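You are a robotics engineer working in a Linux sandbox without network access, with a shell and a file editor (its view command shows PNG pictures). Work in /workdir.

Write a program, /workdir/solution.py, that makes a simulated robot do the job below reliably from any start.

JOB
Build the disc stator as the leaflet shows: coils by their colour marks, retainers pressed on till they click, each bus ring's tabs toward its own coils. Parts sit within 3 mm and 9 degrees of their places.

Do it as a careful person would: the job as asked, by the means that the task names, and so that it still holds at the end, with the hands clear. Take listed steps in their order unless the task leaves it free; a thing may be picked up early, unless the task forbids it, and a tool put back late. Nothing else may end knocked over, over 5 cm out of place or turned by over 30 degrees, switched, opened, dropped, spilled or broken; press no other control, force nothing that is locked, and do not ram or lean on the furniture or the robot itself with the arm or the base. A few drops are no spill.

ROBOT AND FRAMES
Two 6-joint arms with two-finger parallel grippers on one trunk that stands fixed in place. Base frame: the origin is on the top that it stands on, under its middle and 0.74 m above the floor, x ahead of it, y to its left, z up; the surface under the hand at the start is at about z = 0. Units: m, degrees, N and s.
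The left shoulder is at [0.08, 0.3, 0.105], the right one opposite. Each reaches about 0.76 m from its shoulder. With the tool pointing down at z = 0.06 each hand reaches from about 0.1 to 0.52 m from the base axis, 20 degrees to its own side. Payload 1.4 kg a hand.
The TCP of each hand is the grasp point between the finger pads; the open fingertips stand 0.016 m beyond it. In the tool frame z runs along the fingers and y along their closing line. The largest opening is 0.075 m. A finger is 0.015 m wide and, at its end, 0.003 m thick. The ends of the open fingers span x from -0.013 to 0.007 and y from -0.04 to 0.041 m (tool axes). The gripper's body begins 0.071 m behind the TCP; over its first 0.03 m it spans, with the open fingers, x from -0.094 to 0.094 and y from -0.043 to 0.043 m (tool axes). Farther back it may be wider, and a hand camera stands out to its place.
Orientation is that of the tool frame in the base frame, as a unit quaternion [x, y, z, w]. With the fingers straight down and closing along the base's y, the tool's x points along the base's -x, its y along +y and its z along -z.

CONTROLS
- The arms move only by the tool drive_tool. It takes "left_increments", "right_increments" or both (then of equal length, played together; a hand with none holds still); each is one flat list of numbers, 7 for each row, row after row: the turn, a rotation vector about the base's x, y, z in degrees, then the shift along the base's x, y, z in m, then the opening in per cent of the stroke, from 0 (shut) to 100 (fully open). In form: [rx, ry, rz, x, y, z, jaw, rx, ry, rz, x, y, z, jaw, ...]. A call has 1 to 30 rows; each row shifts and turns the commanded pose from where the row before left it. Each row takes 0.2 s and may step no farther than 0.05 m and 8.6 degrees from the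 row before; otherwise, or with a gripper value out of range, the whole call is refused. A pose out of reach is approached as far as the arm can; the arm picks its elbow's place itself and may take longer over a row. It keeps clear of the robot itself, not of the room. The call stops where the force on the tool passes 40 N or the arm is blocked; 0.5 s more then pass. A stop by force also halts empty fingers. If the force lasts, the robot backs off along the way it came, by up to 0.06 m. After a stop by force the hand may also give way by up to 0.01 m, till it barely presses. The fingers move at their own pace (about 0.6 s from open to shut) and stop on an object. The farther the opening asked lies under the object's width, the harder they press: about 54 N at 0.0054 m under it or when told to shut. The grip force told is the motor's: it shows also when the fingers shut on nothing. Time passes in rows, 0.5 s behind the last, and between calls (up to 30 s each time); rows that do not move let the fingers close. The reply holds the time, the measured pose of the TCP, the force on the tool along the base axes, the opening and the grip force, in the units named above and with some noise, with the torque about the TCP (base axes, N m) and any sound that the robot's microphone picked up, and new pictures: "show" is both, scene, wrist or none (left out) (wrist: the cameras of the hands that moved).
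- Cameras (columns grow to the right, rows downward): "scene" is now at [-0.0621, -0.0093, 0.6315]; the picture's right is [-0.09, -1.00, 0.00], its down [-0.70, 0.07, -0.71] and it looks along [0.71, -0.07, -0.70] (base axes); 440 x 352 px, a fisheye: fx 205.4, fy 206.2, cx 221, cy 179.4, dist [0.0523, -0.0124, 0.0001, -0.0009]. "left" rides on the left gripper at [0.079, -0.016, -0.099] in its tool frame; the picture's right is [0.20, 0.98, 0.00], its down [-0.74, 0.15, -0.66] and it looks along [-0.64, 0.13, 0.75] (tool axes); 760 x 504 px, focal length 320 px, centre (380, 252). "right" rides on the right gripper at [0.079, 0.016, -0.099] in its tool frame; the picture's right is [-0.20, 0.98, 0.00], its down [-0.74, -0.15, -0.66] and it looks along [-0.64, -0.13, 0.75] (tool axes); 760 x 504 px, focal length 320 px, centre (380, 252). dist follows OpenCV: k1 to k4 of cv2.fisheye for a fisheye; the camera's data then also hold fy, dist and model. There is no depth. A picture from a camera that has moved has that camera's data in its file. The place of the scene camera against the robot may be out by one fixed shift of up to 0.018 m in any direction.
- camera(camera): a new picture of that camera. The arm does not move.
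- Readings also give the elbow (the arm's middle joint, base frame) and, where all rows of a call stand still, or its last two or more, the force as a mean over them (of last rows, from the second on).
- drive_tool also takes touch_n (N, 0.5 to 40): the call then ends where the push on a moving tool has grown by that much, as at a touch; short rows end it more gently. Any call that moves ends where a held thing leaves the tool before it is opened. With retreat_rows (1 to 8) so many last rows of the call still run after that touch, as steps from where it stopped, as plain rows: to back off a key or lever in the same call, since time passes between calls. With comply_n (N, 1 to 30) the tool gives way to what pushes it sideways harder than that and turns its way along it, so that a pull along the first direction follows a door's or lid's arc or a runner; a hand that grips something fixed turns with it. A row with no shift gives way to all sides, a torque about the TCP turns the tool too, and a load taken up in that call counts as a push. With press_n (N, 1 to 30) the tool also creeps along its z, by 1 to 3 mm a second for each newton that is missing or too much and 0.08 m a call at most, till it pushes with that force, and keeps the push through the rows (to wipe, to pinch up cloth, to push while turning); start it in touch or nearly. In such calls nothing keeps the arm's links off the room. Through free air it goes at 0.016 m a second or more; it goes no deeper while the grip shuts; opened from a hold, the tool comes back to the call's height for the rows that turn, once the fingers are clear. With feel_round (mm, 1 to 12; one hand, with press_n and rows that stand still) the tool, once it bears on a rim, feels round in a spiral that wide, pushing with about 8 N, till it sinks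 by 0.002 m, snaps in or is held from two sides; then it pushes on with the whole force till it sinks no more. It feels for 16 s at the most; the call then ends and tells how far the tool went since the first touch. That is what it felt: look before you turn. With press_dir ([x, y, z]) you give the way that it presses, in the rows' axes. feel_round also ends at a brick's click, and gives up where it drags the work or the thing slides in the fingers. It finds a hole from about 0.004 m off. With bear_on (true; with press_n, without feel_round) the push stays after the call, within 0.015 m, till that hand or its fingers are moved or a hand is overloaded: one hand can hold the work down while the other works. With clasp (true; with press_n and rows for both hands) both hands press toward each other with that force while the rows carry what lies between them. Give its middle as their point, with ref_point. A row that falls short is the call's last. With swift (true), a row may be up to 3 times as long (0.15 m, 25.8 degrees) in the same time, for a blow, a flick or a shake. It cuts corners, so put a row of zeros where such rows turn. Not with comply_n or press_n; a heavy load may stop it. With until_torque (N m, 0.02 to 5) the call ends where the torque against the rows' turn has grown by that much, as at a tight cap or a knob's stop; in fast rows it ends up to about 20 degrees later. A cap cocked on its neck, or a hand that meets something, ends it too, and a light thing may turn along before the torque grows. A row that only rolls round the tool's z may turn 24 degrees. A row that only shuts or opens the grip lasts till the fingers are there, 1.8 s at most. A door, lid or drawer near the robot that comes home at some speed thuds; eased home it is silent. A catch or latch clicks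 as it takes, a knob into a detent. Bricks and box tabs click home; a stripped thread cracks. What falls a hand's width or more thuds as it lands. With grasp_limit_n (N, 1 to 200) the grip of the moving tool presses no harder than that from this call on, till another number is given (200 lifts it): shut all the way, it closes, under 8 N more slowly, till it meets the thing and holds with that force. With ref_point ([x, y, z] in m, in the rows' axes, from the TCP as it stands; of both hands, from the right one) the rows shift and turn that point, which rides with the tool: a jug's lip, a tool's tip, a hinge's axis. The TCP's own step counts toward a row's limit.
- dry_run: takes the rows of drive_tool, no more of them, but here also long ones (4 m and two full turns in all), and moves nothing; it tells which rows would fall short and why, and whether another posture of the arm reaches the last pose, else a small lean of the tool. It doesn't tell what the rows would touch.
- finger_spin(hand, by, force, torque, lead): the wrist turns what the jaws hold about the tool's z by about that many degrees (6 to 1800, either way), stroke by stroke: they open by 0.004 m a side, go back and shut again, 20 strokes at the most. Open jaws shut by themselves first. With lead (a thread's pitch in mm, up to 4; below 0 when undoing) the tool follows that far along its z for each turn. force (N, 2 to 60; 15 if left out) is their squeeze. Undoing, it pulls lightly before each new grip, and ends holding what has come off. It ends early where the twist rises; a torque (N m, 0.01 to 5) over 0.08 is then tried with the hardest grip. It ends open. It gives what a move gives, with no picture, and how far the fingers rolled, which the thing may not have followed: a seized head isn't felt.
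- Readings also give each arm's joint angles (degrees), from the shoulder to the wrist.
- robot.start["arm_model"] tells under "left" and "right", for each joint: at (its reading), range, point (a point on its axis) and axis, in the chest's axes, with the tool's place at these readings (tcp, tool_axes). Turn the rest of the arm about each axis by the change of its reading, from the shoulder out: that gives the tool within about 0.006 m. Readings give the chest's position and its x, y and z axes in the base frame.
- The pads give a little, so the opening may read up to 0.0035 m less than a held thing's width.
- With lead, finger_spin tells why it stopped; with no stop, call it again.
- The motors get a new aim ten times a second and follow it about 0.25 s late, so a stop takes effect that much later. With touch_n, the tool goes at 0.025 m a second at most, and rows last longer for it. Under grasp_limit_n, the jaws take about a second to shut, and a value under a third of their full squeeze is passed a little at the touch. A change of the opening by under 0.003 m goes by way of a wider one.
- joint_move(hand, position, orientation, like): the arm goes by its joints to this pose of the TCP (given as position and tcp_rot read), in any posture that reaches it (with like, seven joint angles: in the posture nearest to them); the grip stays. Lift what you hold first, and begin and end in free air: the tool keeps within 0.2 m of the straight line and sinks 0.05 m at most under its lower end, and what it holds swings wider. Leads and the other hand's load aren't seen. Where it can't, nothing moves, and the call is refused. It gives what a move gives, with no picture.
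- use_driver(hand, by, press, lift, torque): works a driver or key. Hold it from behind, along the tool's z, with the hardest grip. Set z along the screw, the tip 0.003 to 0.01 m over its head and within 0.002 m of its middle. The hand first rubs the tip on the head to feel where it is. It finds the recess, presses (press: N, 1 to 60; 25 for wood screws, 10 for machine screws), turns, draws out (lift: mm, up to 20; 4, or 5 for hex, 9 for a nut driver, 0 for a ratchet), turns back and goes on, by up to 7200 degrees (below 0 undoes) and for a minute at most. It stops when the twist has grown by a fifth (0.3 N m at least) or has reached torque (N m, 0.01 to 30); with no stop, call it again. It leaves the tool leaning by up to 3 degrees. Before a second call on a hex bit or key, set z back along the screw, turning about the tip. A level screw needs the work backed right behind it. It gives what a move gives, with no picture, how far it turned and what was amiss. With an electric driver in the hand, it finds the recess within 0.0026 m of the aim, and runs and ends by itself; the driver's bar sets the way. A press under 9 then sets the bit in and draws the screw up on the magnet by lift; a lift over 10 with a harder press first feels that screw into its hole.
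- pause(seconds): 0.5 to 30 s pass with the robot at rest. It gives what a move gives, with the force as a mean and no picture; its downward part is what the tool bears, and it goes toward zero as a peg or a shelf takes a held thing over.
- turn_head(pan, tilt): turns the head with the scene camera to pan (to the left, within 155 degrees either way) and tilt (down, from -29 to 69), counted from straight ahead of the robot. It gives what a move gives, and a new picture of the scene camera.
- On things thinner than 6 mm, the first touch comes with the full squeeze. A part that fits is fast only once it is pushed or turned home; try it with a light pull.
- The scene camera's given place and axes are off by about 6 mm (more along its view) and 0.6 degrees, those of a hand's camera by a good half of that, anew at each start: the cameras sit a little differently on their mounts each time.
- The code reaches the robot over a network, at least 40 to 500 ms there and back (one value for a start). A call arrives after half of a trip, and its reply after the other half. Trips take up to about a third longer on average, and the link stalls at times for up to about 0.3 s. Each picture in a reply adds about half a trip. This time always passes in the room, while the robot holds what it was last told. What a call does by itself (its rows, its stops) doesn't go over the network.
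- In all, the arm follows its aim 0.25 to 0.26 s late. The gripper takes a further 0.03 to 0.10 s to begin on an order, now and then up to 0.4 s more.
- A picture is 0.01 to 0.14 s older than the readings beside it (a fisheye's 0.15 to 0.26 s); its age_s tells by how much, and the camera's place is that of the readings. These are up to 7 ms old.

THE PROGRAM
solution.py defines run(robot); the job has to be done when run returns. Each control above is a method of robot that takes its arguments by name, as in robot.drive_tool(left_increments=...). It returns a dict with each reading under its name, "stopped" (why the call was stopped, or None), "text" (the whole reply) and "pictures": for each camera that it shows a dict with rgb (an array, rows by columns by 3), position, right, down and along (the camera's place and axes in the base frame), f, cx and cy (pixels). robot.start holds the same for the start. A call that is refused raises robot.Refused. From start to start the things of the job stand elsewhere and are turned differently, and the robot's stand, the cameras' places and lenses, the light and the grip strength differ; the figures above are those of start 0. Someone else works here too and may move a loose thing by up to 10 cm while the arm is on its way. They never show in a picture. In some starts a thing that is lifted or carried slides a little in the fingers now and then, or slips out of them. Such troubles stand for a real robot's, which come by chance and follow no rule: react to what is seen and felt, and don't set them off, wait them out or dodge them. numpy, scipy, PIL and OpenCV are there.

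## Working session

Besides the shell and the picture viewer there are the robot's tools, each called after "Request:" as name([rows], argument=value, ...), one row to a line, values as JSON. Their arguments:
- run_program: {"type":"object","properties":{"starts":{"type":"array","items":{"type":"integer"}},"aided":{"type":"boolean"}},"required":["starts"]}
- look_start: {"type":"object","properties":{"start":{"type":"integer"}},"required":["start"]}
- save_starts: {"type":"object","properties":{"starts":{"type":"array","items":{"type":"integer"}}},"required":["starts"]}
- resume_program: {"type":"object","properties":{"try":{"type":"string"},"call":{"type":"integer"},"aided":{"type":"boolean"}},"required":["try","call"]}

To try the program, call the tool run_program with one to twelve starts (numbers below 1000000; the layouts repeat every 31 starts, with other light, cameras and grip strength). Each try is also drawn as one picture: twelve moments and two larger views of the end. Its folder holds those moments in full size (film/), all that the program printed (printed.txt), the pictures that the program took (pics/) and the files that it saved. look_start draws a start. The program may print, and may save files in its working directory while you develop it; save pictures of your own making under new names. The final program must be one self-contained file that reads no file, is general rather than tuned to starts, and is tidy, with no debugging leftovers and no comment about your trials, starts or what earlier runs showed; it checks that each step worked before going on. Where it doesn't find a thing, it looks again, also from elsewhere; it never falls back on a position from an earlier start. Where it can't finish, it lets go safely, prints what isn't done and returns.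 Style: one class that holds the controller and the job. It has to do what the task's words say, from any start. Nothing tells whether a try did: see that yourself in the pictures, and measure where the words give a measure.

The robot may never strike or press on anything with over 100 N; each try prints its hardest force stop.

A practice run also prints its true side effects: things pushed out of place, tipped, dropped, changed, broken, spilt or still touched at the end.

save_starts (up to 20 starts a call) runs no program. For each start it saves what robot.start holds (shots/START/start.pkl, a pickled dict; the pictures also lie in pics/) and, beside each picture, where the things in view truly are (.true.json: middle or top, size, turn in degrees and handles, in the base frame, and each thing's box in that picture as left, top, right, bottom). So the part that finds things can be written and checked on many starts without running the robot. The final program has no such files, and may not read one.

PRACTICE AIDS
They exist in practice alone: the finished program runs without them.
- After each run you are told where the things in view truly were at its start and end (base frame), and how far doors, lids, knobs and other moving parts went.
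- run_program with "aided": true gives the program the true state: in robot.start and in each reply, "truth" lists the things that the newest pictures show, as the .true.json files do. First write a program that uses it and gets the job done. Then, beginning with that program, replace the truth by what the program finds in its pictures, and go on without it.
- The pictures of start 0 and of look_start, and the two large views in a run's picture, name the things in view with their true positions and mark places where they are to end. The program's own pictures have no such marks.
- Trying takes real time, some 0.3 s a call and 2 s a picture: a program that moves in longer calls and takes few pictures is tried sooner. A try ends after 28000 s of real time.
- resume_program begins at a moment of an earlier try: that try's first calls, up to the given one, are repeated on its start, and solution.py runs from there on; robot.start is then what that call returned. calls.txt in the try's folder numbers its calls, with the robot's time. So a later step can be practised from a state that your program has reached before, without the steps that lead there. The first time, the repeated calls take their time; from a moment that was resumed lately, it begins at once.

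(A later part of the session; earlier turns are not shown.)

Request:
run_program(starts=[0,1,2,3,4,5,6,7], aided=true)

```text
start 0: the program ran to its end; ended at 827 s after 537 calls; force stops 0; side effects: none; picture: runs/035_start0/film.png
truly, at the start (base frame, m): red coil middle [0.279, 0.255, 0.016], turned -112.0 degrees; blue coil middle [0.295, 0.453, 0.016], turned -147.0 degrees; blue coil middle [0.404, 0.217, 0.016], turned -14.0 degrees; red coil middle [0.487, 0.355, 0.016], turned -97.0 degrees; yellow coil middle [0.399, 0.371, 0.016], turned -2.0 degrees; red bus ring middle [0.536, -0.26, 0.004], turned 101.0 degrees; yellow bus ring middle [0.337, -0.374, 0.004], turned 71.0 degrees; blue bus ring middle [0.193, -0.174, 0.004], turned -128.0 degrees; coil retainer middle [0.187, 0.02, 0.006], turned 146.0 degrees; coil retainer middle [0.394, -0.1, 0.006], turned -157.0 degrees; coil retainer middle [0.26, -0.099, 0.006], turned 152.0 degrees; coil retainer middle [0.383, -0.152, 0.006], turned -175.0 degrees; coil retainer middle [0.491, -0.116, 0.006], turned -172.0 degrees; coil retainer middle [0.312, -0.204, 0.006], turned -123.0 degrees; stator yoke middle [0.32, 0.08, 0.034], turned -90.0 degrees; leaflet middle [0.648, 0.08, 0.133], turned -86.0 degrees
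truly, at the end (base frame, m): red coil middle [0.321, 0.029, 0.026], turned -90.0 degrees; yellow coil middle [0.365, 0.054, 0.026], turned -30.0 degrees; blue coil middle [0.364, 0.105, 0.026], turned 30.0 degrees; blue coil middle [0.276, 0.054, 0.026], turned -151.0 degrees; red coil middle [0.321, 0.131, 0.026], turned 90.0 degrees; yellow coil middle [0.276, 0.106, 0.026], turned 150.0 degrees; red bus ring middle [0.32, 0.08, 0.041], turned -90.0 degrees; yellow bus ring middle [0.32, 0.08, 0.049], turned -30.0 degrees; blue bus ring middle [0.32, 0.08, 0.057], turned 30.0 degrees; coil retainer middle [0.32, 0.131, 0.04], turned 144.0 degrees; coil retainer middle [0.364, 0.055, 0.04], turned 106.0 degrees; coil retainer middle [0.276, 0.106, 0.04], turned 91.0 degrees; coil retainer middle [0.276, 0.055, 0.04], turned 114.0 degrees; coil retainer middle [0.364, 0.106, 0.04], turned 120.0 degrees; coil retainer middle [0.32, 0.029, 0.04], turned -120.0 degrees; stator yoke middle [0.32, 0.08, 0.034], turned -90.0 degrees
#92 Planning afresh for a red coil: it is no longer as it lay.
#537 The stator is built.
#537 cpu 61 real 609

start 1: the program ran to its end; ended at 748 s after 486 calls; force stops 0; side effects: none; picture: runs/035_start1/film.png
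truly, at the start (base frame, m): red coil middle [0.224, 0.243, 0.016], turned 8.0 degrees; yellow coil middle [0.302, 0.325, 0.016], turned 178.0 degrees; blue coil middle [0.373, 0.343, 0.016], turned 87.0 degrees; blue coil middle [0.403, 0.248, 0.016], turned -39.0 degrees; red coil middle [0.558, 0.39, 0.016], turned -25.0 degrees; yellow coil middle [0.414, 0.439, 0.016], turned -110.0 degrees; red bus ring middle [0.429, -0.221, 0.004], turned 72.0 degrees; yellow bus ring middle [0.295, -0.336, 0.004], turned 30.0 degrees; blue bus ring middle [0.221, -0.226, 0.004], turned -7.0 degrees; coil retainer middle [0.196, -0.064, 0.006], turned -165.0 degrees; coil retainer middle [0.255, -0.094, 0.006], turned -76.0 degrees; coil retainer middle [0.366, -0.053, 0.006], turned 152.0 degrees; coil retainer middle [0.437, -0.066, 0.006], turned 166.0 degrees; coil retainer middle [0.33, -0.124, 0.006], turned 126.0 degrees; coil retainer middle [0.487, -0.064, 0.006], turned -92.0 degrees; stator yoke middle [0.32, 0.08, 0.034], turned -90.0 degrees
truly, at the end (base frame, m): red coil middle [0.32, 0.131, 0.026], turned 90.0 degrees; yellow coil middle [0.275, 0.106, 0.026], turned 150.0 degrees; blue coil middle [0.365, 0.105, 0.026], turned 30.0 degrees; blue coil middle [0.276, 0.054, 0.026], turned -150.0 degrees; red coil middle [0.321, 0.029, 0.026], turned -90.0 degrees; yellow coil middle [0.364, 0.055, 0.026], turned -30.0 degrees; red bus ring middle [0.32, 0.08, 0.041], turned 90.0 degrees; yellow bus ring middle [0.32, 0.08, 0.049], turned -30.0 degrees; blue bus ring middle [0.32, 0.08, 0.057], turned 30.0 degrees; coil retainer middle [0.32, 0.131, 0.04], turned -159.0 degrees; coil retainer middle [0.276, 0.106, 0.04], turned -138.0 degrees; coil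 retainer middle [0.276, 0.055, 0.04], turned 122.0 degrees; coil retainer middle [0.364, 0.055, 0.04], turned 63.0 degrees; coil retainer middle [0.364, 0.106, 0.04], turned 146.0 degrees; coil retainer middle [0.32, 0.029, 0.04], turned -19.0 degrees; stator yoke middle [0.32, 0.08, 0.034], turned -90.0 degrees
#161 Planning afresh for a yellow coil: it slipped out of the fingers.
#486 The stator is built.
#486 cpu 45 real 542

start 2: the program ran to its end; ended at 919 s after 615 calls; force stops 0; side effects: none; picture: runs/035_start2/film.png
truly, at the start (base frame, m): red coil middle [0.209, 0.225, 0.016], turned 170.0 degrees; yellow coil middle [0.176, 0.377, 0.016], turned 111.0 degrees; blue coil middle [0.446, 0.257, 0.016], turned -175.0 degrees; red coil middle [0.37, 0.395, 0.016], turned 55.0 degrees; yellow coil middle [0.42, 0.476, 0.016], turned 112.0 degrees; red bus ring middle [0.368, -0.269, 0.004], turned 150.0 degrees; yellow bus ring middle [0.286, -0.351, 0.004], turned 84.0 degrees; blue bus ring middle [0.13, -0.204, 0.004], turned 60.0 degrees; coil retainer middle [0.199, -0.105, 0.006], turned -12.0 degrees; coil retainer middle [0.19, -0.02, 0.006], turned 30.0 degrees; coil retainer middle [0.313, -0.062, 0.006], turned 171.0 degrees; coil retainer middle [0.224, -0.232, 0.006], turned -108.0 degrees; coil retainer middle [0.32, -0.119, 0.006], turned -33.0 degrees; coil retainer middle [0.375, -0.187, 0.006], turned 155.0 degrees; stator yoke middle [0.32, 0.08, 0.034], turned -90.0 degrees; leaflet middle [0.634, 0.094, 0.133], turned -83.0 degrees
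truly, at the end (base frame, m): red coil middle [0.32, 0.131, 0.026], turned 90.0 degrees; yellow coil middle [0.276, 0.106, 0.026], turned 150.0 degrees; blue coil middle [0.276, 0.054, 0.026], turned -150.0 degrees; blue coil middle [0.364, 0.105, 0.026], turned 29.0 degrees; red coil middle [0.32, 0.029, 0.026], turned -90.0 degrees; yellow coil middle [0.364, 0.055, 0.026], turned -30.0 degrees; red bus ring middle [0.32, 0.08, 0.041], turned -90.0 degrees; yellow bus ring middle [0.32, 0.08, 0.049], turned -30.0 degrees; blue bus ring middle [0.32, 0.08, 0.057], turned -150.0 degrees; coil retainer middle [0.32, 0.029, 0.04], turned 50.0 degrees; coil retainer middle [0.32, 0.131, 0.04], turned 30.0 degrees; coil retainer middle [0.364, 0.105, 0.04], turned 162.0 degrees; coil retainer middle [0.276, 0.054, 0.04], turned -169.0 degrees; coil retainer middle [0.276, 0.105, 0.04], turned -12.0 degrees; coil retainer middle [0.364, 0.054, 0.04], turned 33.0 degrees; stator yoke middle [0.32, 0.08, 0.034], turned -90.0 degrees
#162 Planning afresh for a yellow coil: it slipped out of the fingers.
#193 Planning afresh for a yellow coil: it slipped out of the fingers.
#230 Planning afresh for a yellow coil: the fingers do not get around it.
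#560 Planning afresh for a blue bus ring: the hand cannot bring it onto that seat as it is held.
#584 Planning afresh for a blue bus ring: it slipped out of the fingers.
#615 The stator is built.
#615 cpu 61 real 659

start 3: the program ran to its end; ended at 1213 s after 643 calls; force stops 0; side effects: none; picture: runs/035_start3/film.png
truly, at the start (base frame, m): red coil middle [0.313, 0.279, 0.016], turned 73.0 degrees; yellow coil middle [0.324, 0.415, 0.016], turned -52.0 degrees; blue coil middle [0.469, 0.191, 0.016], turned 92.0 degrees; red coil middle [0.446, 0.397, 0.016], turned 50.0 degrees; yellow coil middle [0.507, 0.471, 0.016], turned -116.0 degrees; red bus ring middle [0.394, -0.226, 0.004], turned -136.0 degrees; yellow bus ring middle [0.263, -0.39, 0.004], turned -26.0 degrees; blue bus ring middle [0.175, -0.23, 0.004], turned 97.0 degrees; coil retainer middle [0.18, -0.025, 0.006], turned 5.0 degrees; coil retainer middle [0.208, -0.14, 0.006], turned 127.0 degrees; coil retainer middle [0.249, -0.013, 0.006], turned -167.0 degrees; coil retainer middle [0.34, -0.07, 0.006], turned -123.0 degrees; coil retainer middle [0.396, -0.048, 0.006], turned 176.0 degrees; coil retainer middle [0.367, -0.152, 0.006], turned 95.0 degrees; stator yoke middle [0.32, 0.13, 0.034], turned -90.0 degrees; leaflet middle [0.645, 0.195, 0.133], turned -89.0 degrees
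truly, at the end (base frame, m): red coil middle [0.32, 0.181, 0.026], turned 90.0 degrees; yellow coil middle [0.276, 0.155, 0.026], turned 150.0 degrees; blue coil middle [0.276, 0.104, 0.026], turned -150.0 degrees; blue coil middle [0.364, 0.155, 0.026], turned 30.0 degrees; red coil middle [0.321, 0.079, 0.026], turned -90.0 degrees; yellow coil middle [0.364, 0.105, 0.026], turned -30.0 degrees; red bus ring middle [0.32, 0.13, 0.041], turned -90.0 degrees; yellow bus ring middle [0.32, 0.13, 0.049], turned -30.0 degrees; blue bus ring middle [0.32, 0.13, 0.057], turned -150.0 degrees; coil retainer middle [0.364, 0.155, 0.04], turned -102.0 degrees; coil retainer middle [0.276, 0.104, 0.04], turned -21.0 degrees; coil retainer middle [0.32, 0.181, 0.04], turned 4.0 degrees; coil retainer middle [0.276, 0.155, 0.04], turned 148.0 degrees; coil retainer middle [0.32, 0.079, 0.04], turned -125.0 degrees; coil retainer middle [0.364, 0.104, 0.04], turned 110.0 degrees; stator yoke middle [0.32, 0.13, 0.034], turned -90.0 degrees
#161 Planning afresh for a red coil: it slipped out of the fingers.
#174 Planning afresh for a red coil: it is no longer as it lay.
#231 Planning afresh for a red coil: the hand cannot bring it onto that seat as it is held.
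#234 Planning afresh for a red coil: it has shifted in the fingers.
#272 Planning afresh for a yellow coil: it slipped out of the fingers.
#453 Planning afresh for a retainer: there is no room for the fingers.
#643 The stator is built.
#643 cpu 80 real 803

start 4: the program ran to its end; ended at 891 s after 628 calls; force stops 0; side effects: none; picture: runs/035_start4/film.png
truly, at the start (base frame, m): red coil middle [0.312, 0.271, 0.016], turned -98.0 degrees; yellow coil middle [0.326, 0.358, 0.016], turned 45.0 degrees; blue coil middle [0.183, 0.565, 0.016], turned -128.0 degrees; blue coil middle [0.465, 0.27, 0.016], turned 9.0 degrees; red coil middle [0.445, 0.437, 0.016], turned -65.0 degrees; yellow coil middle [0.526, 0.404, 0.016], turned -103.0 degrees; red bus ring middle [0.356, -0.221, 0.004], turned 133.0 degrees; yellow bus ring middle [0.34, -0.345, 0.004], turned -22.0 degrees; blue bus ring middle [0.24, -0.258, 0.004], turned 145.0 degrees; coil retainer middle [0.151, 0.086, 0.006], turned -115.0 degrees; coil retainer middle [0.168, -0.072, 0.006], turned 144.0 degrees; coil retainer middle [0.402, -0.126, 0.006], turned -139.0 degrees; coil retainer middle [0.349, -0.144, 0.006], turned -175.0 degrees; coil retainer middle [0.469, 0.027, 0.006], turned -106.0 degrees; coil retainer middle [0.491, -0.172, 0.006], turned -170.0 degrees; stator yoke middle [0.32, 0.08, 0.034], turned -90.0 degrees
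truly, at the end (base frame, m): red coil middle [0.32, 0.132, 0.026], turned 90.0 degrees; yellow coil middle [0.275, 0.106, 0.026], turned 150.0 degrees; blue coil middle [0.364, 0.106, 0.026], turned 29.0 degrees; blue coil middle [0.277, 0.054, 0.026], turned -150.0 degrees; red coil middle [0.321, 0.029, 0.026], turned -90.0 degrees; yellow coil middle [0.364, 0.055, 0.026], turned -30.0 degrees; red bus ring middle [0.32, 0.08, 0.041], turned -90.0 degrees; yellow bus ring middle [0.32, 0.08, 0.049], turned 150.0 degrees; blue bus ring middle [0.32, 0.08, 0.057], turned -150.0 degrees; coil retainer middle [0.32, 0.131, 0.04], turned -102.0 degrees; coil retainer middle [0.276, 0.106, 0.04], turned 146.0 degrees; coil retainer middle [0.32, 0.029, 0.04], turned -131.0 degrees; coil retainer middle [0.276, 0.055, 0.04], turned 127.0 degrees; coil retainer middle [0.364, 0.106, 0.04], turned 28.0 degrees; coil retainer middle [0.364, 0.055, 0.04], turned 84.0 degrees; stator yoke middle [0.32, 0.08, 0.034], turned -90.0 degrees
#628 The stator is built.
#628 cpu 63 real 660

start 5: the program ran to its end; ended at 851 s after 5843 calls; force stops 0; side effects: none; picture: runs/035_start5/film.png
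truly, at the start (base frame, m): red coil middle [0.287, 0.267, 0.016], turned 101.0 degrees; yellow coil middle [0.165, 0.292, 0.016], turned -55.0 degrees; blue coil middle [0.4, 0.26, 0.016], turned 68.0 degrees; red coil middle [0.483, 0.348, 0.016], turned -85.0 degrees; yellow coil middle [0.42, 0.479, 0.016], turned 3.0 degrees; red bus ring middle [0.418, -0.234, 0.004], turned -8.0 degrees; yellow bus ring middle [0.374, -0.352, 0.004], turned 46.0 degrees; blue bus ring middle [0.197, -0.261, 0.004], turned -12.0 degrees; coil retainer middle [0.222, -0.133, 0.006], turned -179.0 degrees; coil retainer middle [0.164, -0.069, 0.006], turned -150.0 degrees; coil retainer middle [0.372, -0.077, 0.006], turned -155.0 degrees; coil retainer middle [0.327, -0.225, 0.006], turned -116.0 degrees; coil retainer middle [0.446, 0.044, 0.006], turned -85.0 degrees; coil retainer middle [0.502, -0.108, 0.006], turned -122.0 degrees; stator yoke middle [0.32, 0.08, 0.034], turned -90.0 degrees; leaflet middle [0.642, 0.182, 0.133], turned -94.0 degrees
truly, at the end (base frame, m): red coil middle [0.287, 0.267, 0.016], turned 101.0 degrees; yellow coil middle [0.165, 0.292, 0.016], turned -55.0 degrees; blue coil middle [0.4, 0.26, 0.016], turned 68.0 degrees; red bus ring middle [0.072, 0.193, 0.004], turned -113.0 degrees; yellow bus ring middle [0.374, -0.352, 0.004], turned 46.0 degrees; blue bus ring middle [0.197, -0.261, 0.004], turned -12.0 degrees; coil retainer middle [0.222, -0.133, 0.006], turned -179.0 degrees; coil retainer middle [0.164, -0.069, 0.006], turned -150.0 degrees; coil retainer middle [0.372, -0.077, 0.006], turned -155.0 degrees; coil retainer middle [0.327, -0.225, 0.006], turned -116.0 degrees; coil retainer middle [0.446, 0.044, 0.006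], turned -85.0 degrees; stator yoke middle [0.32, 0.08, 0.034], turned -90.0 degrees
ies.
#1540 Planning afresh for a red coil: no hand gets at it where it lies.
#1678 Planning afresh for a red coil: no hand gets at it where it lies.
#1832 Planning afresh for a red coil: no hand gets at it where it lies.
#1970 Planning afresh for a red coil: no hand gets at it where it lies.
#2108 Planning afresh for a red coil: no hand gets at it where it lies.
#2262 Planning afresh for a red coil: no hand gets at it where it lies.
#2400 Planning afresh for a red coil: no hand gets at it where it lies.
#2538 Planning afresh for a red coil: no hand gets at it where it lies.
#2692 Planning afresh for a red coil: no hand gets at it where it lies.
#2830 Planning afresh for a red coil: no hand gets at it where it lies.
#2968 Planning afresh for a red coil: no hand gets at it where it lies.
#3122 Planning afresh for a red coil: no hand gets at it where it lies.
#3260 Planning afresh for a red coil: no hand gets at it where it lies.
#3398 Planning afresh for a red coil: no hand gets at it where it lies.
#3552 Planning afresh for a red coil: no hand gets at it where it lies.
#3690 Planning afresh for a red coil: no hand gets at it where it lies.
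#3828 Planning afresh for a red coil: no hand gets at it where it lies.
#3982 Planning afresh for a red coil: no hand gets at it where it lies.
#4120 Planning afresh for a red coil: no hand gets at it where it lies.
#4258 Planning afresh for a red coil: no hand gets at it where it lies.
#4412 Planning afresh for a red coil: no hand gets at it where it lies.
#4550 Planning afresh for a red coil: no hand gets at it where it lies.
#4688 Planning afresh for a red coil: no hand gets at it where it lies.
#4842 Planning afresh for a red coil: no hand gets at it where it lies.
#4980 Planning afresh for a red coil: no hand gets at it where it lies.
#5118 Planning afresh for a red coil: no hand gets at it where it lies.
#5272 Planning afresh for a red coil: no hand gets at it where it lies.
#5410 Planning afresh for a red coil: no hand gets at it where it lies.
#5548 Planning afresh for a red coil: no hand gets at it where it lies.
#5702 Planning afresh for a red coil: no hand gets at it where it lies.
#5840 Planning afresh for a red coil: no hand gets at it where it lies.
#5840 Stopped: a red coil could not be fitted.
#5843 Not fitted: red coil, red coil, yellow coil, yellow coil, blue coil, blue coil, retainer, retainer, retainer, retainer, retainer, retainer, red bus ring, yellow bus ring, blue bus ring.
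#5843 cpu 408 real 1658

start 6: the program ran to its end; ended at 560 s after 1311 calls; force stops 0; side effects: none; picture: runs/035_start6/film.png
truly, at the start (base frame, m): red coil middle [0.289, 0.229, 0.016], turned -42.0 degrees; yellow coil middle [0.194, 0.348, 0.016], turned 104.0 degrees; blue coil middle [0.347, 0.316, 0.016], turned -142.0 degrees; red coil middle [0.529, 0.35, 0.016], turned 92.0 degrees; yellow coil middle [0.366, 0.42, 0.016], turned -141.0 degrees; red bus ring middle [0.319, -0.209, 0.004], turned -126.0 degrees; yellow bus ring middle [0.251, -0.352, 0.004], turned 6.0 degrees; blue bus ring middle [0.096, -0.084, 0.004], turned -155.0 degrees; coil retainer middle [0.134, 0.004, 0.006], turned -104.0 degrees; coil retainer middle [0.171, -0.101, 0.006], turned -173.0 degrees; coil retainer middle [0.244, -0.047, 0.006], turned -72.0 degrees; coil retainer middle [0.306, -0.135, 0.006], turned -62.0 degrees; coil retainer middle [0.398, 0.031, 0.006], turned -67.0 degrees; coil retainer middle [0.306, -0.058, 0.006], turned 57.0 degrees; stator yoke middle [0.27, 0.08, 0.034], turned -90.0 degrees; leaflet middle [0.592, 0.008, 0.133], turned -93.0 degrees
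truly, at the end (base frame, m): red coil middle [0.289, 0.229, 0.016], turned -42.0 degrees; yellow coil middle [0.194, 0.348, 0.016], turned 104.0 degrees; blue coil middle [0.347, 0.316, 0.016], turned -142.0 degrees; red coil middle [0.529, 0.35, 0.016], turned 92.0 degrees; red bus ring middle [0.319, -0.209, 0.004], turned -126.0 degrees; yellow bus ring middle [0.251, -0.352, 0.004], turned 6.0 degrees; blue bus ring middle [0.096, -0.084, 0.004], turned -155.0 degrees; coil retainer middle [0.059, 0.194, 0.006], turned -151.0 degrees; coil retainer middle [0.244, -0.047, 0.006], turned -72.0 degrees; coil retainer middle [0.306, -0.135, 0.006], turned -62.0 degrees; coil retainer middle [0.398, 0.031, 0.006], turned -67.0 degrees; coil retainer middle [0.306, -0.058, 0.006], turned 57.0 degrees; stator yoke middle [0.27, 0.08, 0.034], turned -90.0 degrees
eld up on its way.
#378 Planning afresh for a red coil: the arm was held up on its way.
#408 Planning afresh for a red coil: the arm was held up on its way.
#438 Planning afresh for a red coil: the arm was held up on its way.
#468 Planning afresh for a red coil: the arm was held up on its way.
#498 Planning afresh for a red coil: the arm was held up on its way.
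#528 Planning afresh for a red coil: the arm was held up on its way.
#558 Planning afresh for a red coil: the arm was held up on its way.
#588 Planning afresh for a red coil: the arm was held up on its way.
#618 Planning afresh for a red coil: the arm was held up on its way.
#648 Planning afresh for a red coil: the arm was held up on its way.
#678 Planning afresh for a red coil: the arm was held up on its way.
#708 Planning afresh for a red coil: the arm was held up on its way.
#738 Planning afresh for a red coil: the arm was held up on its way.
#768 Planning afresh for a red coil: the arm was held up on its way.
#798 Planning afresh for a red coil: the arm was held up on its way.
#828 Planning afresh for a red coil: the arm was held up on its way.
#858 Planning afresh for a red coil: the arm was held up on its way.
#888 Planning afresh for a red coil: the arm was held up on its way.
#918 Planning afresh for a red coil: the arm was held up on its way.
#948 Planning afresh for a red coil: the arm was held up on its way.
#978 Planning afresh for a red coil: the arm was held up on its way.
#1008 Planning afresh for a red coil: the arm was held up on its way.
#1038 Planning afresh for a red coil: the arm was held up on its way.
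#1068 Planning afresh for a red coil: the arm was held up on its way.
#1098 Planning afresh for a red coil: the arm was held up on its way.
#1128 Planning afresh for a red coil: the arm was held up on its way.
#1158 Planning afresh for a red coil: the arm was held up on its way.
#1188 Planning afresh for a red coil: the arm was held up on its way.
#1218 Planning afresh for a red coil: the arm was held up on its way.
#1248 Planning afresh for a red coil: the arm was held up on its way.
#1278 Planning afresh for a red coil: the arm was held up on its way.
#1308 Planning afresh for a red coil: the arm was held up on its way.
#1308 Stopped: a red coil could not be fitted.
#1311 Not fitted: red coil, red coil, yellow coil, yellow coil, blue coil, blue coil, retainer, retainer, retainer, retainer, retainer, retainer, red bus ring, yellow bus ring, blue bus ring.
#1311 cpu 108 real 600

start 7: the program ran to its end; ended at 769 s after 707 calls; force stops 0; side effects: none; picture: runs/035_start7/film.png
truly, at the start (base frame, m): red coil middle [0.362, 0.365, 0.016], turned 157.0 degrees; yellow coil middle [0.197, 0.341, 0.016], turned -24.0 degrees; blue coil middle [0.229, 0.555, 0.016], turned -32.0 degrees; blue coil middle [0.455, 0.373, 0.016], turned -41.0 degrees; yellow coil middle [0.312, 0.448, 0.016], turned -98.0 degrees; red bus ring middle [0.401, -0.163, 0.004], turned -64.0 degrees; yellow bus ring middle [0.457, -0.3, 0.004], turned -162.0 degrees; blue bus ring middle [0.111, -0.173, 0.004], turned -58.0 degrees; coil retainer middle [0.22, 0.033, 0.006], turned 116.0 degrees; coil retainer middle [0.166, -0.088, 0.006], turned -97.0 degrees; coil retainer middle [0.441, 0.061, 0.006], turned 175.0 degrees; coil retainer middle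 [0.296, -0.013, 0.006], turned 147.0 degrees; coil retainer middle [0.348, 0.034, 0.006], turned -169.0 degrees; coil retainer middle [0.387, -0.079, 0.006], turned -122.0 degrees; stator yoke middle [0.32, 0.18, 0.034], turned -90.0 degrees; leaflet middle [0.641, 0.168, 0.133], turned -90.0 degrees
truly, at the end (base frame, m): red coil middle [0.32, 0.232, 0.026], turned 90.0 degrees; yellow coil middle [0.276, 0.205, 0.026], turned 150.0 degrees; blue coil middle [0.275, 0.155, 0.026], turned -150.0 degrees; blue coil middle [0.364, 0.205, 0.026], turned 30.0 degrees; red coil middle [0.321, 0.129, 0.026], turned -90.0 degrees; yellow coil middle [0.364, 0.155, 0.026], turned -29.0 degrees; yellow bus ring middle [0.457, -0.3, 0.004], turned -162.0 degrees; blue bus ring middle [0.111, -0.173, 0.004], turned -58.0 degrees; coil retainer middle [0.276, 0.206, 0.04], turned -176.0 degrees; coil retainer middle [0.364, 0.155, 0.04], turned -37.0 degrees; coil retainer middle [0.32, 0.231, 0.04], turned 57.0 degrees; coil retainer middle [0.32, 0.129, 0.04], turned 130.0 degrees; coil retainer middle [0.276, 0.155, 0.04], turned 126.0 degrees; coil retainer middle [0.364, 0.206, 0.04], turned -150.0 degrees; stator yoke middle [0.32, 0.18, 0.034], turned -90.0 degrees
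ring: no hand gets at it where it lies.
#527 Planning afresh for a red bus ring: no hand gets at it where it lies.
#533 Planning afresh for a red bus ring: no hand gets at it where it lies.
#539 Planning afresh for a red bus ring: no hand gets at it where it lies.
#545 Planning afresh for a red bus ring: no hand gets at it where it lies.
#551 Planning afresh for a red bus ring: no hand gets at it where it lies.
#557 Planning afresh for a red bus ring: no hand gets at it where it lies.
#563 Planning afresh for a red bus ring: no hand gets at it where it lies.
#569 Planning afresh for a red bus ring: no hand gets at it where it lies.
#575 Planning afresh for a red bus ring: no hand gets at it where it lies.
#581 Planning afresh for a red bus ring: no hand gets at it where it lies.
#587 Planning afresh for a red bus ring: no hand gets at it where it lies.
#593 Planning afresh for a red bus ring: no hand gets at it where it lies.
#599 Planning afresh for a red bus ring: no hand gets at it where it lies.
#605 Planning afresh for a red bus ring: no hand gets at it where it lies.
#611 Planning afresh for a red bus ring: no hand gets at it where it lies.
#617 Planning afresh for a red bus ring: no hand gets at it where it lies.
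#623 Planning afresh for a red bus ring: no hand gets at it where it lies.
#629 Planning afresh for a red bus ring: no hand gets at it where it lies.
#635 Planning afresh for a red bus ring: no hand gets at it where it lies.
#641 Planning afresh for a red bus ring: no hand gets at it where it lies.
#647 Planning afresh for a red bus ring: no hand gets at it where it lies.
#653 Planning afresh for a red bus ring: no hand gets at it where it lies.
#659 Planning afresh for a red bus ring: no hand gets at it where it lies.
#665 Planning afresh for a red bus ring: no hand gets at it where it lies.
#671 Planning afresh for a red bus ring: no hand gets at it where it lies.
#677 Planning afresh for a red bus ring: no hand gets at it where it lies.
#683 Planning afresh for a red bus ring: no hand gets at it where it lies.
#689 Planning afresh for a red bus ring: no hand gets at it where it lies.
#695 Planning afresh for a red bus ring: no hand gets at it where it lies.
#701 Planning afresh for a red bus ring: no hand gets at it where it lies.
#707 Planning afresh for a red bus ring: no hand gets at it where it lies.
#707 Stopped: a red bus ring could not be fitted.
#707 Not fitted: red bus ring, yellow bus ring, blue bus ring.
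#707 cpu 101 real 622
```

```bash
cd /workdir; for s in 0 1 2 3 4 5 6 7; do echo "=== $s"; grep -h "PUSH\|site taken\|no option\|no place\|ERR [a-z]\|DRAG\|press_n" runs/035_start$s/dbg.txt | head -12 | cut -c1-230; sed -n '/CORNERED/,/^#/p' runs/035_start$s/dbg.txt | awk '$NF<140 && /\] r/' ; done
```

```text
=== 0
no option
no place
site taken
no option
    yellow coil[157.2 341.6  19.  109.7   0.6] r 106 
=== 1
ERR it is no longer as it lay
no option
no option
no option
=== 2
no option
ERR it is no longer as it lay
site taken
site taken
    blue bus ring[ 137.2 -207.     3.9   59.6    1.5] r 121 
=== 3
ERR it slipped out of the fingers
no option
PUSH retainer [225.6 329.7   5.9 129.9   0. ] -> [143.5 314.2   0.    9.7   0. ] r 0.08456292603905327
site taken
    blue bus ring[ 179.7 -241.3    5.6   97.9    0.3] r 133 
    retainer[138.5 313.3  12.2  -4.9   0.5] r 80
=== 4
PUSH red coil [116.1 140.6  11.6 149.4   0. ] -> [ 96.  197.3   0.  -70.7   0. ] r 0.10887368658450046
ERR the place is out of reach
no option
ERR it is no longer as it lay
PUSH yellow bus ring [ 221.  -359.2    4.   -79.5    0. ] -> [ 152.2 -332.9    0.   -19.7    0. ] r 0.09788336231776588
    yellow bus ring[ 155.8 -330.6   12.2  101.     1.1] r 101
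=== 5
PUSH red bus ring [ 88.9 132.7   4.   84.7   0. ] -> [ 75.5 211.6   0.  -80.1   0. ] r 0.08994815303141135
  #106 {'press_n': 3, 'press_dir': [0, 0, -1]} F [2.4, -9.3, 11.0] z 0.0243 w 0.0 left hand out of reach, approached as far as the arm can: row 15 (row 15: the arm would meet the robot's body; short by 0.001 m and 0.0 degrees)
ERR the arm was held up on its way
site taken
site taken
#184 DRAG red coil [479.8 349.   13.  -85.5   1.1] None cpu 3.0
#322 DRAG red coil [479.8 349.   13.  -85.5   1.1] None cpu 3.0
#460 DRAG red coil [479.8 349.   13.  -85.5   1.1] None cpu 2.9
#614 DRAG red coil [479.8 349.   13.  -85.5   1.1] None cpu 2.2
#752 DRAG red coil [479.8 349.   13.  -85.5   1.1] None cpu 2.3
#890 DRAG red coil [479.8 349.   13.  -85.5   1.1] None cpu 2.3
#1044 DRAG red coil [479.8 349.   13.  -85.5   1.1] None cpu 2.3
    blue coil[154.1 369.7  13.2 -47.8   0.6] r 117 
    blue bus ring[ 191.3 -259.7    1.4  168.4    1.1] r 137 
    yellow coil[159.3 293.9  15.8 -54.6   1. ] r 99 
    red bus ring[ 82.6 201.9   8.   65.3   0.6] r 101 
=== 6
PUSH retainer [ 89.4 131.6   5.9  19.4   0. ] -> [ 73.3 221.4   0.  -80.4   0. ] r 0.07964263556597806
  #105 {'press_n': 3, 'press_dir': [0, 0, -1]} F [2.8, -16.7, 17.0] z 0.0282 w 0.0 left hand out of reach, approached as far as the arm can: row 17 (row 17: the arm would meet the robot's body; short by 0.003 m and 0.0 degrees)
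site taken
site taken
site taken
    yellow coil[189.1 347.2  14.1 103.8   0.2] r 138 
    retainer[ 74.1 203.3  10.6   3.2   0. ] r 98
=== 7
PUSH retainer [ 76.7 129.3   5.9 -65.    0. ] -> [ 67.7 219.4   0.  -84.5   0. ] r 0.08103062790060851
ERR the arm was held up on its way
site taken
site taken
PUSH red bus ring [ 156.  -441.2    4.  -135.9    0. ] -> [ 116.7 -383.1    0.   -55.7    0. ] r 0.10066678216675533
#473 DRAG red bus ring [ 112.2 -377.2    9.2   44.4    0.6] None cpu 0.6
#479 DRAG red bus ring [ 112.2 -377.2    9.2   44.4    0.6] None cpu 0.6
#485 DRAG red bus ring [ 112.2 -377.2    9.2   44.4    0.6] None cpu 0.6
#491 DRAG red bus ring [ 112.2 -377.2    9.2   44.4    0.6] None cpu 0.6
#497 DRAG red bus ring [ 112.2 -377.2    9.2   44.4    0.6] None cpu 0.7
#503 DRAG red bus ring [ 112.2 -377.2    9.2   44.4    0.6] None cpu 0.6
#509 DRAG red bus ring [ 112.2 -377.2    9.2   44.4    0.6] None cpu 0.6
    blue bus ring[ 106.2 -173.1    1.5  120.9    1.2] r 135 
    red bus ring[ 112.2 -377.2    9.2   44.4    0.6] r 93
```

```bash
cd /workdir; sed -n '/PUSH/,$p' runs/035_start5/dbg.txt | head -50 | cut -c1-250; echo ======;  sed -n '/PUSH/,$p' runs/035_start6/dbg.txt | grep -v "^    [a-z]" | head -30 | cut -c1-250; echo; sed -n '/PUSH/,$p' runs/035_start7/dbg.txt | head -20 | cut -c1-250; grep -A9 "#473 DRAG" runs/035_start7/dbg.txt | cut -c1-250; echo; grep -A12 PUSH runs/035_start3/dbg.txt | cut -c1-220
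```

```text
PUSH red bus ring [ 88.9 132.7   4.   84.7   0. ] -> [ 75.5 211.6   0.  -80.1   0. ] r 0.08994815303141135
  #102 {} F [0.4, 1.6, -0.3] z 0.0613 w 0.0751 left hand out of reach, approached as far as the arm can: row 23 (row 23: the arm would meet the robot's body; short by 0.005 m and 0.0 degrees)
  #103 refind [ 87.4 131.4   8.1  86.5   0.3] tool [ 90.3 124.1  63.8  99.9 144.3] cpu 0.7
  #105 {'touch_n': 4} F [0.0, 1.6, 0.8] z 0.0252 w 0.0 stopped in row 17 (left hand): TOUCH
  #106 {'press_n': 3, 'press_dir': [0, 0, -1]} F [2.4, -9.3, 11.0] z 0.0243 w 0.0 left hand out of reach, approached as far as the arm can: row 15 (row 15: the arm would meet the robot's body; short by 0.001 m and 0.0 degrees)
  #107 {} F [1.9, -9.0, 11.3] z 0.0244 w 0.0 left hand out of reach, approached as far as the arm can: row 2 (row 2: the arm would meet the robot's body; short by 0.006 m and 0.0 degrees)
    #109 notice cpu 1.5 +red bus ring[ 82.6 201.9   8.   65.3   0.6] +unknown thing[352.1 264.3  16.    0.    0. ]
#109 look [ 75.5 211.6   0.  -80.1   0. ] 0 red bus ring
#110 {} F [-0.1, -0.3, -0.9] z 0.0332 w 0.0747 left hand out of reach, approached as far as the arm can: row 2 (row 2: the arm would meet the robot's body; short by 0.02 m and 0.0 degrees)
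#111 {} F [0.5, -1.1, -1.3] z 0.0357 w 0.0747 left hand out of reach, approached as far as the arm can: row 1 (row 1: the arm would meet the robot's body; short by 0.012 m and 0.0 degrees)
#112 {} F [0.7, 0.8, -0.9] z 0.0357 w 0.0747 left hand out of reach, approached as far as the arm can: row 1 (row 1: the arm would meet the robot's body; short by 0.013 m and 0.0 degrees)
ERR the arm was held up on its way
site taken
site taken
CORNERED 
    blue coil[154.1 369.7  13.2 -47.8   0.6] r 117 
    red coil[479.8 349.   13.  -85.5   1.1] r 422 
    yellow coil[416.7 480.2  14.    3.2   0.3] r 399 
    blue coil[402.8 261.8   9.1  68.    1.1] r 345 
    retainer[ 217.8 -132.4   12.5   -6.1    0.9] r 230 
    retainer[447.5  45.1   1.7   2.1   0.1] r 464 
    retainer[371.4 -76.8   0.7   1.6   0.3] r 383 
    retainer[ 501.9 -110.7    2.    -0.1    0.6] r 481 
    retainer[545.8 -15.2   4.6  -0.7   0.1] r 563 
    blue bus ring[ 191.3 -259.7    1.4  168.4    1.1] r 137 
    yellow bus ring[ 382.1 -349.7    9.3   46.5    1.1] r 326 
    retainer[ 333.  -227.4    8.6   -9.5    1.7] r 282 
    retainer[168.3 -70.9   5.4  -0.3   1.5] r 253 
    yellow coil[159.3 293.9  15.8 -54.6   1. ] r 99 
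    red coil[281.9 270.7  12.5 101.4   0.4] r 224 
    red bus ring[ 82.6 201.9   8.   65.3   0.6] r 101 
    unknown thing[352.1 264.3  16.    0.    0. ] r 294
#113 DRY left hand would fall short: row 1 (row 1: the arm would meet the robot's body; short by 0.04 m and 0.0 degrees; another posture of the arm reaches the last pose)
#114 DRY left hand would fall short: row 1 (row 1: the arm would meet the robot's body; short by 0.04 m and 0.0 degrees; another posture of the arm reaches the last pose)
#115 DRY left hand would fall short: row 1, 2 (row 1: the arm would meet the robot's body; short by 0.013 m and 0.0 degrees; another posture of the arm reaches the last pose)
#116 DRY left hand would fall short: row 1 (row 1: the arm would meet the robot's body; short by 0.04 m and 0.0 degrees; another posture of the arm reaches the last pose)
#117 DRY left hand would fall short: row 1 (row 1: the arm would meet the robot's body; short by 0.04 m and 0.0 degrees; another posture of the arm reaches the last pose)
#118 DRY left hand would fall short: row 1, 2 (row 1: the arm would meet the robot's body; short by 0.013 m and 0.0 degrees; another posture of the arm reaches the last pose)
#119 DRY left hand would fall short: row 1 (row 1: the arm would meet the robot's body; short by 0.039 m and 0.0 degrees; another posture of the arm reaches the last pose)
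#120 DRY left hand would fall short: row 1 (row 1: the arm would meet the robot's body; short by 0.04 m and 0.0 degrees; another posture of the arm reaches the last pose)
#121 DRY left hand would fall short: row 1, 2 (row 1: the arm would meet the robot's body; short by 0.013 m and 0.0 degrees; another posture of the arm reaches the last pose)
#122 DRY left hand would fall short: row 1, 2 (row 1: the arm would meet the robot's body; short by 0.013 m and 0.0 degrees; another posture of the arm reaches the last pose)
#123 DRY left hand would fall short: row 1 (row 1: the arm would meet the robot's body; short by 0.04 m and 0.0 degrees; another posture of the arm reaches the last pose)
#124 DRY left hand would fall short: row 1, 2 (row 1: the arm would meet the robot's body; short by 0.013 m and 0.0 degrees; another posture of the arm reaches the last pose)
#125 DRY left hand would fall short: row 1 (row 1: the arm would meet the robot's body; short by 0.04 m and 0.0 degrees; another posture of the arm reaches the last pose)
#126 DRY left hand would fall short: row 1, 2 (row 1: the arm would meet the robot's body; short by 0.014 m and 0.0 degrees; another posture of the arm reaches the last pose)
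#127 DRY left hand would fall short: row 1, 2 (row 1: the arm would meet the robot's body; short by 0.013 m and 0.0 degrees; another posture of the arm reaches the last pose)
#128 DRY left hand would fall short: row 1 (row 1: the arm would meet the robot's body; short by 0.04 m and 0.0 degrees; another posture of the arm reaches the last pose)
#129 DRY left hand would fall short: row 1, 2 (row 1: the arm would meet the robot's body; short by 0.013 m and 0.0 degrees; another posture of the arm reaches the last pose)
#130 DRY left hand would fall short: row 1, 2 (row 1: the arm would meet the robot's body; short by 0.013 m and 0.0 degrees; another posture of the arm reaches the last pose)
======
PUSH retainer [ 89.4 131.6   5.9  19.4   0. ] -> [ 73.3 221.4   0.  -80.4   0. ] r 0.07964263556597806
  #102 refind [ 89.4 132.6  10.7  20.1   0.6] tool [ 90.1 123.6  64.2  99.7 144.5] cpu 0.3
  #104 {'touch_n': 4} F [-0.8, 0.8, -0.4] z 0.0296 w 0.0 stopped in row 15 (left hand): TOUCH
  #105 {'press_n': 3, 'press_dir': [0, 0, -1]} F [2.8, -16.7, 17.0] z 0.0282 w 0.0 left hand out of reach, approached as far as the arm can: row 17 (row 17: the arm would meet the robot's body; short by 0.003 m and 0.0 degrees)
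  #106 {} F [2.1, -7.9, 8.2] z 0.0287 w 0.0 stops so far: 1 | stopped in row 1 (left hand): the arm was blocked (hand on the robot's body); the commanded pose is now the measured one
  #107 {} F [13.3, -7.0, 10.9] z 0.0326 w 0.0738 stops so far: 1
    #108 notice cpu 0.8 +retainer[ 74.1 203.3  10.6   3.2   0. ]
#108 look [ 73.3 221.4   0.  -80.4   0. ] 0 retainer
site taken
site taken
site taken
CORNERED 
#109 DRY left hand would fall short: row 1, 2 (row 1: the arm would meet the robot's body; short by 0.009 m and 0.0 degrees; another posture of the arm reaches the last pose)
#110 DRY left hand would fall short: row 1, 2 (row 1: the arm would meet the robot's body; short by 0.01 m and 0.0 degrees; another posture of the arm reaches the last pose)
#111 DRY left hand would fall short: row 1, 2 (row 1: the arm would meet the robot's body; short by 0.008 m and 0.0 degrees; another posture of the arm reaches the last pose)
#112 DRY left hand would fall short: row 1, 2 (row 1: the arm would meet the robot's body; short by 0.009 m and 0.0 degrees; another posture of the arm reaches the last pose)
#113 DRY left hand would fall short: row 1, 2 (row 1: the arm would meet the robot's body; short by 0.035 m and 0.0 degrees; another posture of the arm reaches the last pose)
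#114 DRY left hand would fall short: row 1, 2 (row 1: the arm would meet the robot's body; short by 0.01 m and 0.0 degrees; another posture of the arm reaches the last pose)
#115 DRY left hand would fall short: row 1, 2 (row 1: the arm would meet the robot's body; short by 0.009 m and 0.0 degrees; another posture of the arm reaches the last pose)
#116 DRY left hand would fall short: row 1, 2 (row 1: the arm would meet the robot's body; short by 0.01 m and 0.0 degrees; another posture of the arm reaches the last pose)
#117 DRY left hand would fall short: row 1, 2 (row 1: the arm would meet the robot's body; short by 0.009 m and 0.0 degrees; another posture of the arm reaches the last pose)
#118 DRY left hand would fall short: row 1, 2 (row 1: the arm would meet the robot's body; short by 0.035 m and 0.0 degrees; another posture of the arm reaches the last pose)
#119 DRY left hand would fall short: row 1, 2 (row 1: the arm would meet the robot's body; short by 0.009 m and 0.0 degrees; another posture of the arm reaches the last pose)
#120 DRY left hand would fall short: row 1, 2 (row 1: the arm would meet the robot's body; short by 0.009 m and 0.0 degrees; another posture of the arm reaches the last pose)
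#121 DRY left hand would fall short: row 1, 2 (row 1: the arm would meet the robot's body; short by 0.01 m and 0.0 degrees; another posture of the arm reaches the last pose)
#122 DRY left hand would fall short: row 1, 2 (row 1: the arm would meet the robot's body; short by 0.01 m and 0.0 degrees; another posture of the arm reaches the last pose)
#123 DRY left hand would fall short: row 1, 2 (row 1: the arm would meet the robot's body; short by 0.035 m and 0.0 degrees; another posture of the arm reaches the last pose)
#124 DRY left hand would fall short: row 1, 2 (row 1: the arm would meet the robot's body; short by 0.009 m and 0.0 degrees; another posture of the arm reaches the last pose)
#125 DRY left hand would fall short: row 1, 2 (row 1: the arm would meet the robot's body; short by 0.036 m and 0.0 degrees; another posture of the arm reaches the last pose)
#126 DRY ort: row 1, 2, 18, 19, 20, 21, 22, 25, 26 (row 1: the arm would meet the robot's body; short by 0.009 m and 0.0 degrees; another posture of the arm reaches the last pose)

PUSH retainer [ 76.7 129.3   5.9 -65.    0. ] -> [ 67.7 219.4   0.  -84.5   0. ] r 0.08103062790060851
  #94 {} F [0.4, 0.4, -0.2] z 0.0913 w 0.0745 left hand out of reach, approached as far as the arm can: row 16 (row 16: the arm would meet the robot's body; short by 0.005 m and 1.0 degrees)
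  #95 {} F [0.7, 0.3, 0.9] z 0.0924 w 0.0745 left hand out of reach, approached as far as the arm can: row 4 (row 4: the arm would meet the robot's body; short by 0.014 m and 5.0 degrees)
  #96 {} F [-0.1, 0.4, 1.1] z 0.0914 w 0.0745 left hand out of reach, approached as far as the arm can: row 3 (row 3: the arm would meet the robot's body; short by 0.006 m and 2.0 degrees)
ERR the arm was held up on its way
site taken
site taken
  #102 refind [ 398.4 -166.3    2.5  115.2    1.1] tool [ 403.7 -163.9   59.4  115.6  179.7] cpu 0.2
  #105 refind [ 398.3 -164.7    1.9  115.1    1.3] tool [ 399.4 -164.6   17.4  115.2  179.1] cpu 0.1
  #107 refind [ 398.5 -164.8    1.8  115.3    1.6] tool [ 397.6 -163.7   17.5  115.   178.7] cpu 0.1
  #110 held [-0.56  0.08 -0.08 -0.23 -0.12  0.11] 0.97 127 w 0.042 
#111 set down
  #113 held [ 0.01  0.02 -0.25  0.19 -0.05 -0.22] 0.89 117 w 0.042 
    #113 notice cpu 1.6 -blue bus ring[ 111.2 -174.2   11.9  122.8    0.8] +unknown thing[ 110.9 -198.4   16.     0.     0. ] +unknown thing[ 195.3 -486.1   16.     0.     0. ]
  #115 {'touch_n': 4} F [-0.8, 0.3, 0.5] z 0.0196 w 0.042 stopped in row 9 (right hand): TOUCH
    #119 notice cpu 0.4 -unknown thing[ 110.9 -198.4   16.     0.     0. ] -unknown thing[ 195.3 -486.1   16.     0.     0. ] +blue bus ring[ 106.2 -173.1    1.5  120.9    1.2]
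PUSH red bus ring [ 156.  -441.2    4.  -135.9    0. ] -> [ 116.7 -383.1    0.   -55.7    0. ] r 0.10066678216675533
  #121 refind [ 156.5 -441.     8.4 -135.1    1.3] tool [ 162.9 -450.    58.7  124.4  144.5] cpu 0.1
  #123 {'touch_n': 4} F [-1.1, 1.1, 1.0] z 0.0309 w 0.0 stopped in row 16 (right hand): TOUCH
    #127 notice cpu 0.4 +red bus ring[ 112.2 -377.2    9.2   44.4    0.6]
#473 DRAG red bus ring [ 112.2 -377.2    9.2   44.4    0.6] None cpu 0.6
#473 look [ 112.2 -377.2    9.2   44.4    0.6] 80 red bus ring
Planning afresh for a red bus ring: no hand gets at it where it lies.
#474 DRY right hand would fall short: row 13 (row 13: the arm would meet the robot's body; short by 0.012 m and 0.0 degrees; another posture of the arm reaches the last pose)
#475 DRY right hand would fall short: row 18 (row 18: the arm would meet the robot's body; short by 0.004 m and 0.0 degrees; another posture of the arm reaches the last pose)
#476 DRY  body; short by 0.019 m and 0.0 degrees; no clear posture reaches the last pose from here; it does with the tool turned by [-2.0, 11.0, 10.0] degrees about the base axes)
#476 NO HOLD
#477 DRY would fall short: row 13, 14, 15, 16, 19 (row 13: the arm would meet the robot's body; short by 0.012 m and 0.0 degrees; another posture of the arm reaches the last pose)
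#478 DRY would fall short: row 14, 15, 16, 19, 20 (row 14: the arm would meet the robot's body; short by 0.016 m and 0.0 degrees; another posture of the arm reaches the last pose)
#479 DRY and would fall short: row 12, 13, 14, 17 (row 12: the arm would meet the robot's body; short by 0.012 m and 0.0 degrees; another posture of the arm reaches the last pose)

PUSH retainer [225.6 329.7   5.9 129.9   0. ] -> [143.5 314.2   0.    9.7   0. ] r 0.08456292603905327
  #113 refind [225.6 329.    9.8 129.9   0.2] tool [ 236.1  331.2   61.6 -170.4  144.2] cpu 0.5
  #115 {'touch_n': 4} F [1.1, 0.6, -0.1] z 0.0363 w 0.0 stopped in row 14 (left hand): TOUCH
    #119 notice cpu 0.1 +retainer[138.5 313.3  12.2  -4.9   0.5]
#119 look [143.5 314.2   0.    9.7   0. ] 0 retainer
site taken
CORNERED 
    blue coil[472.4 192.2  13.1  91.6   0.1] r 426 
    red bus ring[ 392.3 -233.3   -1.2   43.4    1.4] r 339 
    yellow bus ring[ 253.6 -391.9   -2.7  152.5    2.3] r 214 
    yellow coil[ 509.3  472.1   14.6 -116.2    0.8] r 481 
    blue bus ring[ 179.7 -241.3    5.6   97.9    0.3] r 133 
    retainer[ 376.7 -160.     7.6    2.     0.5] r 346 
```

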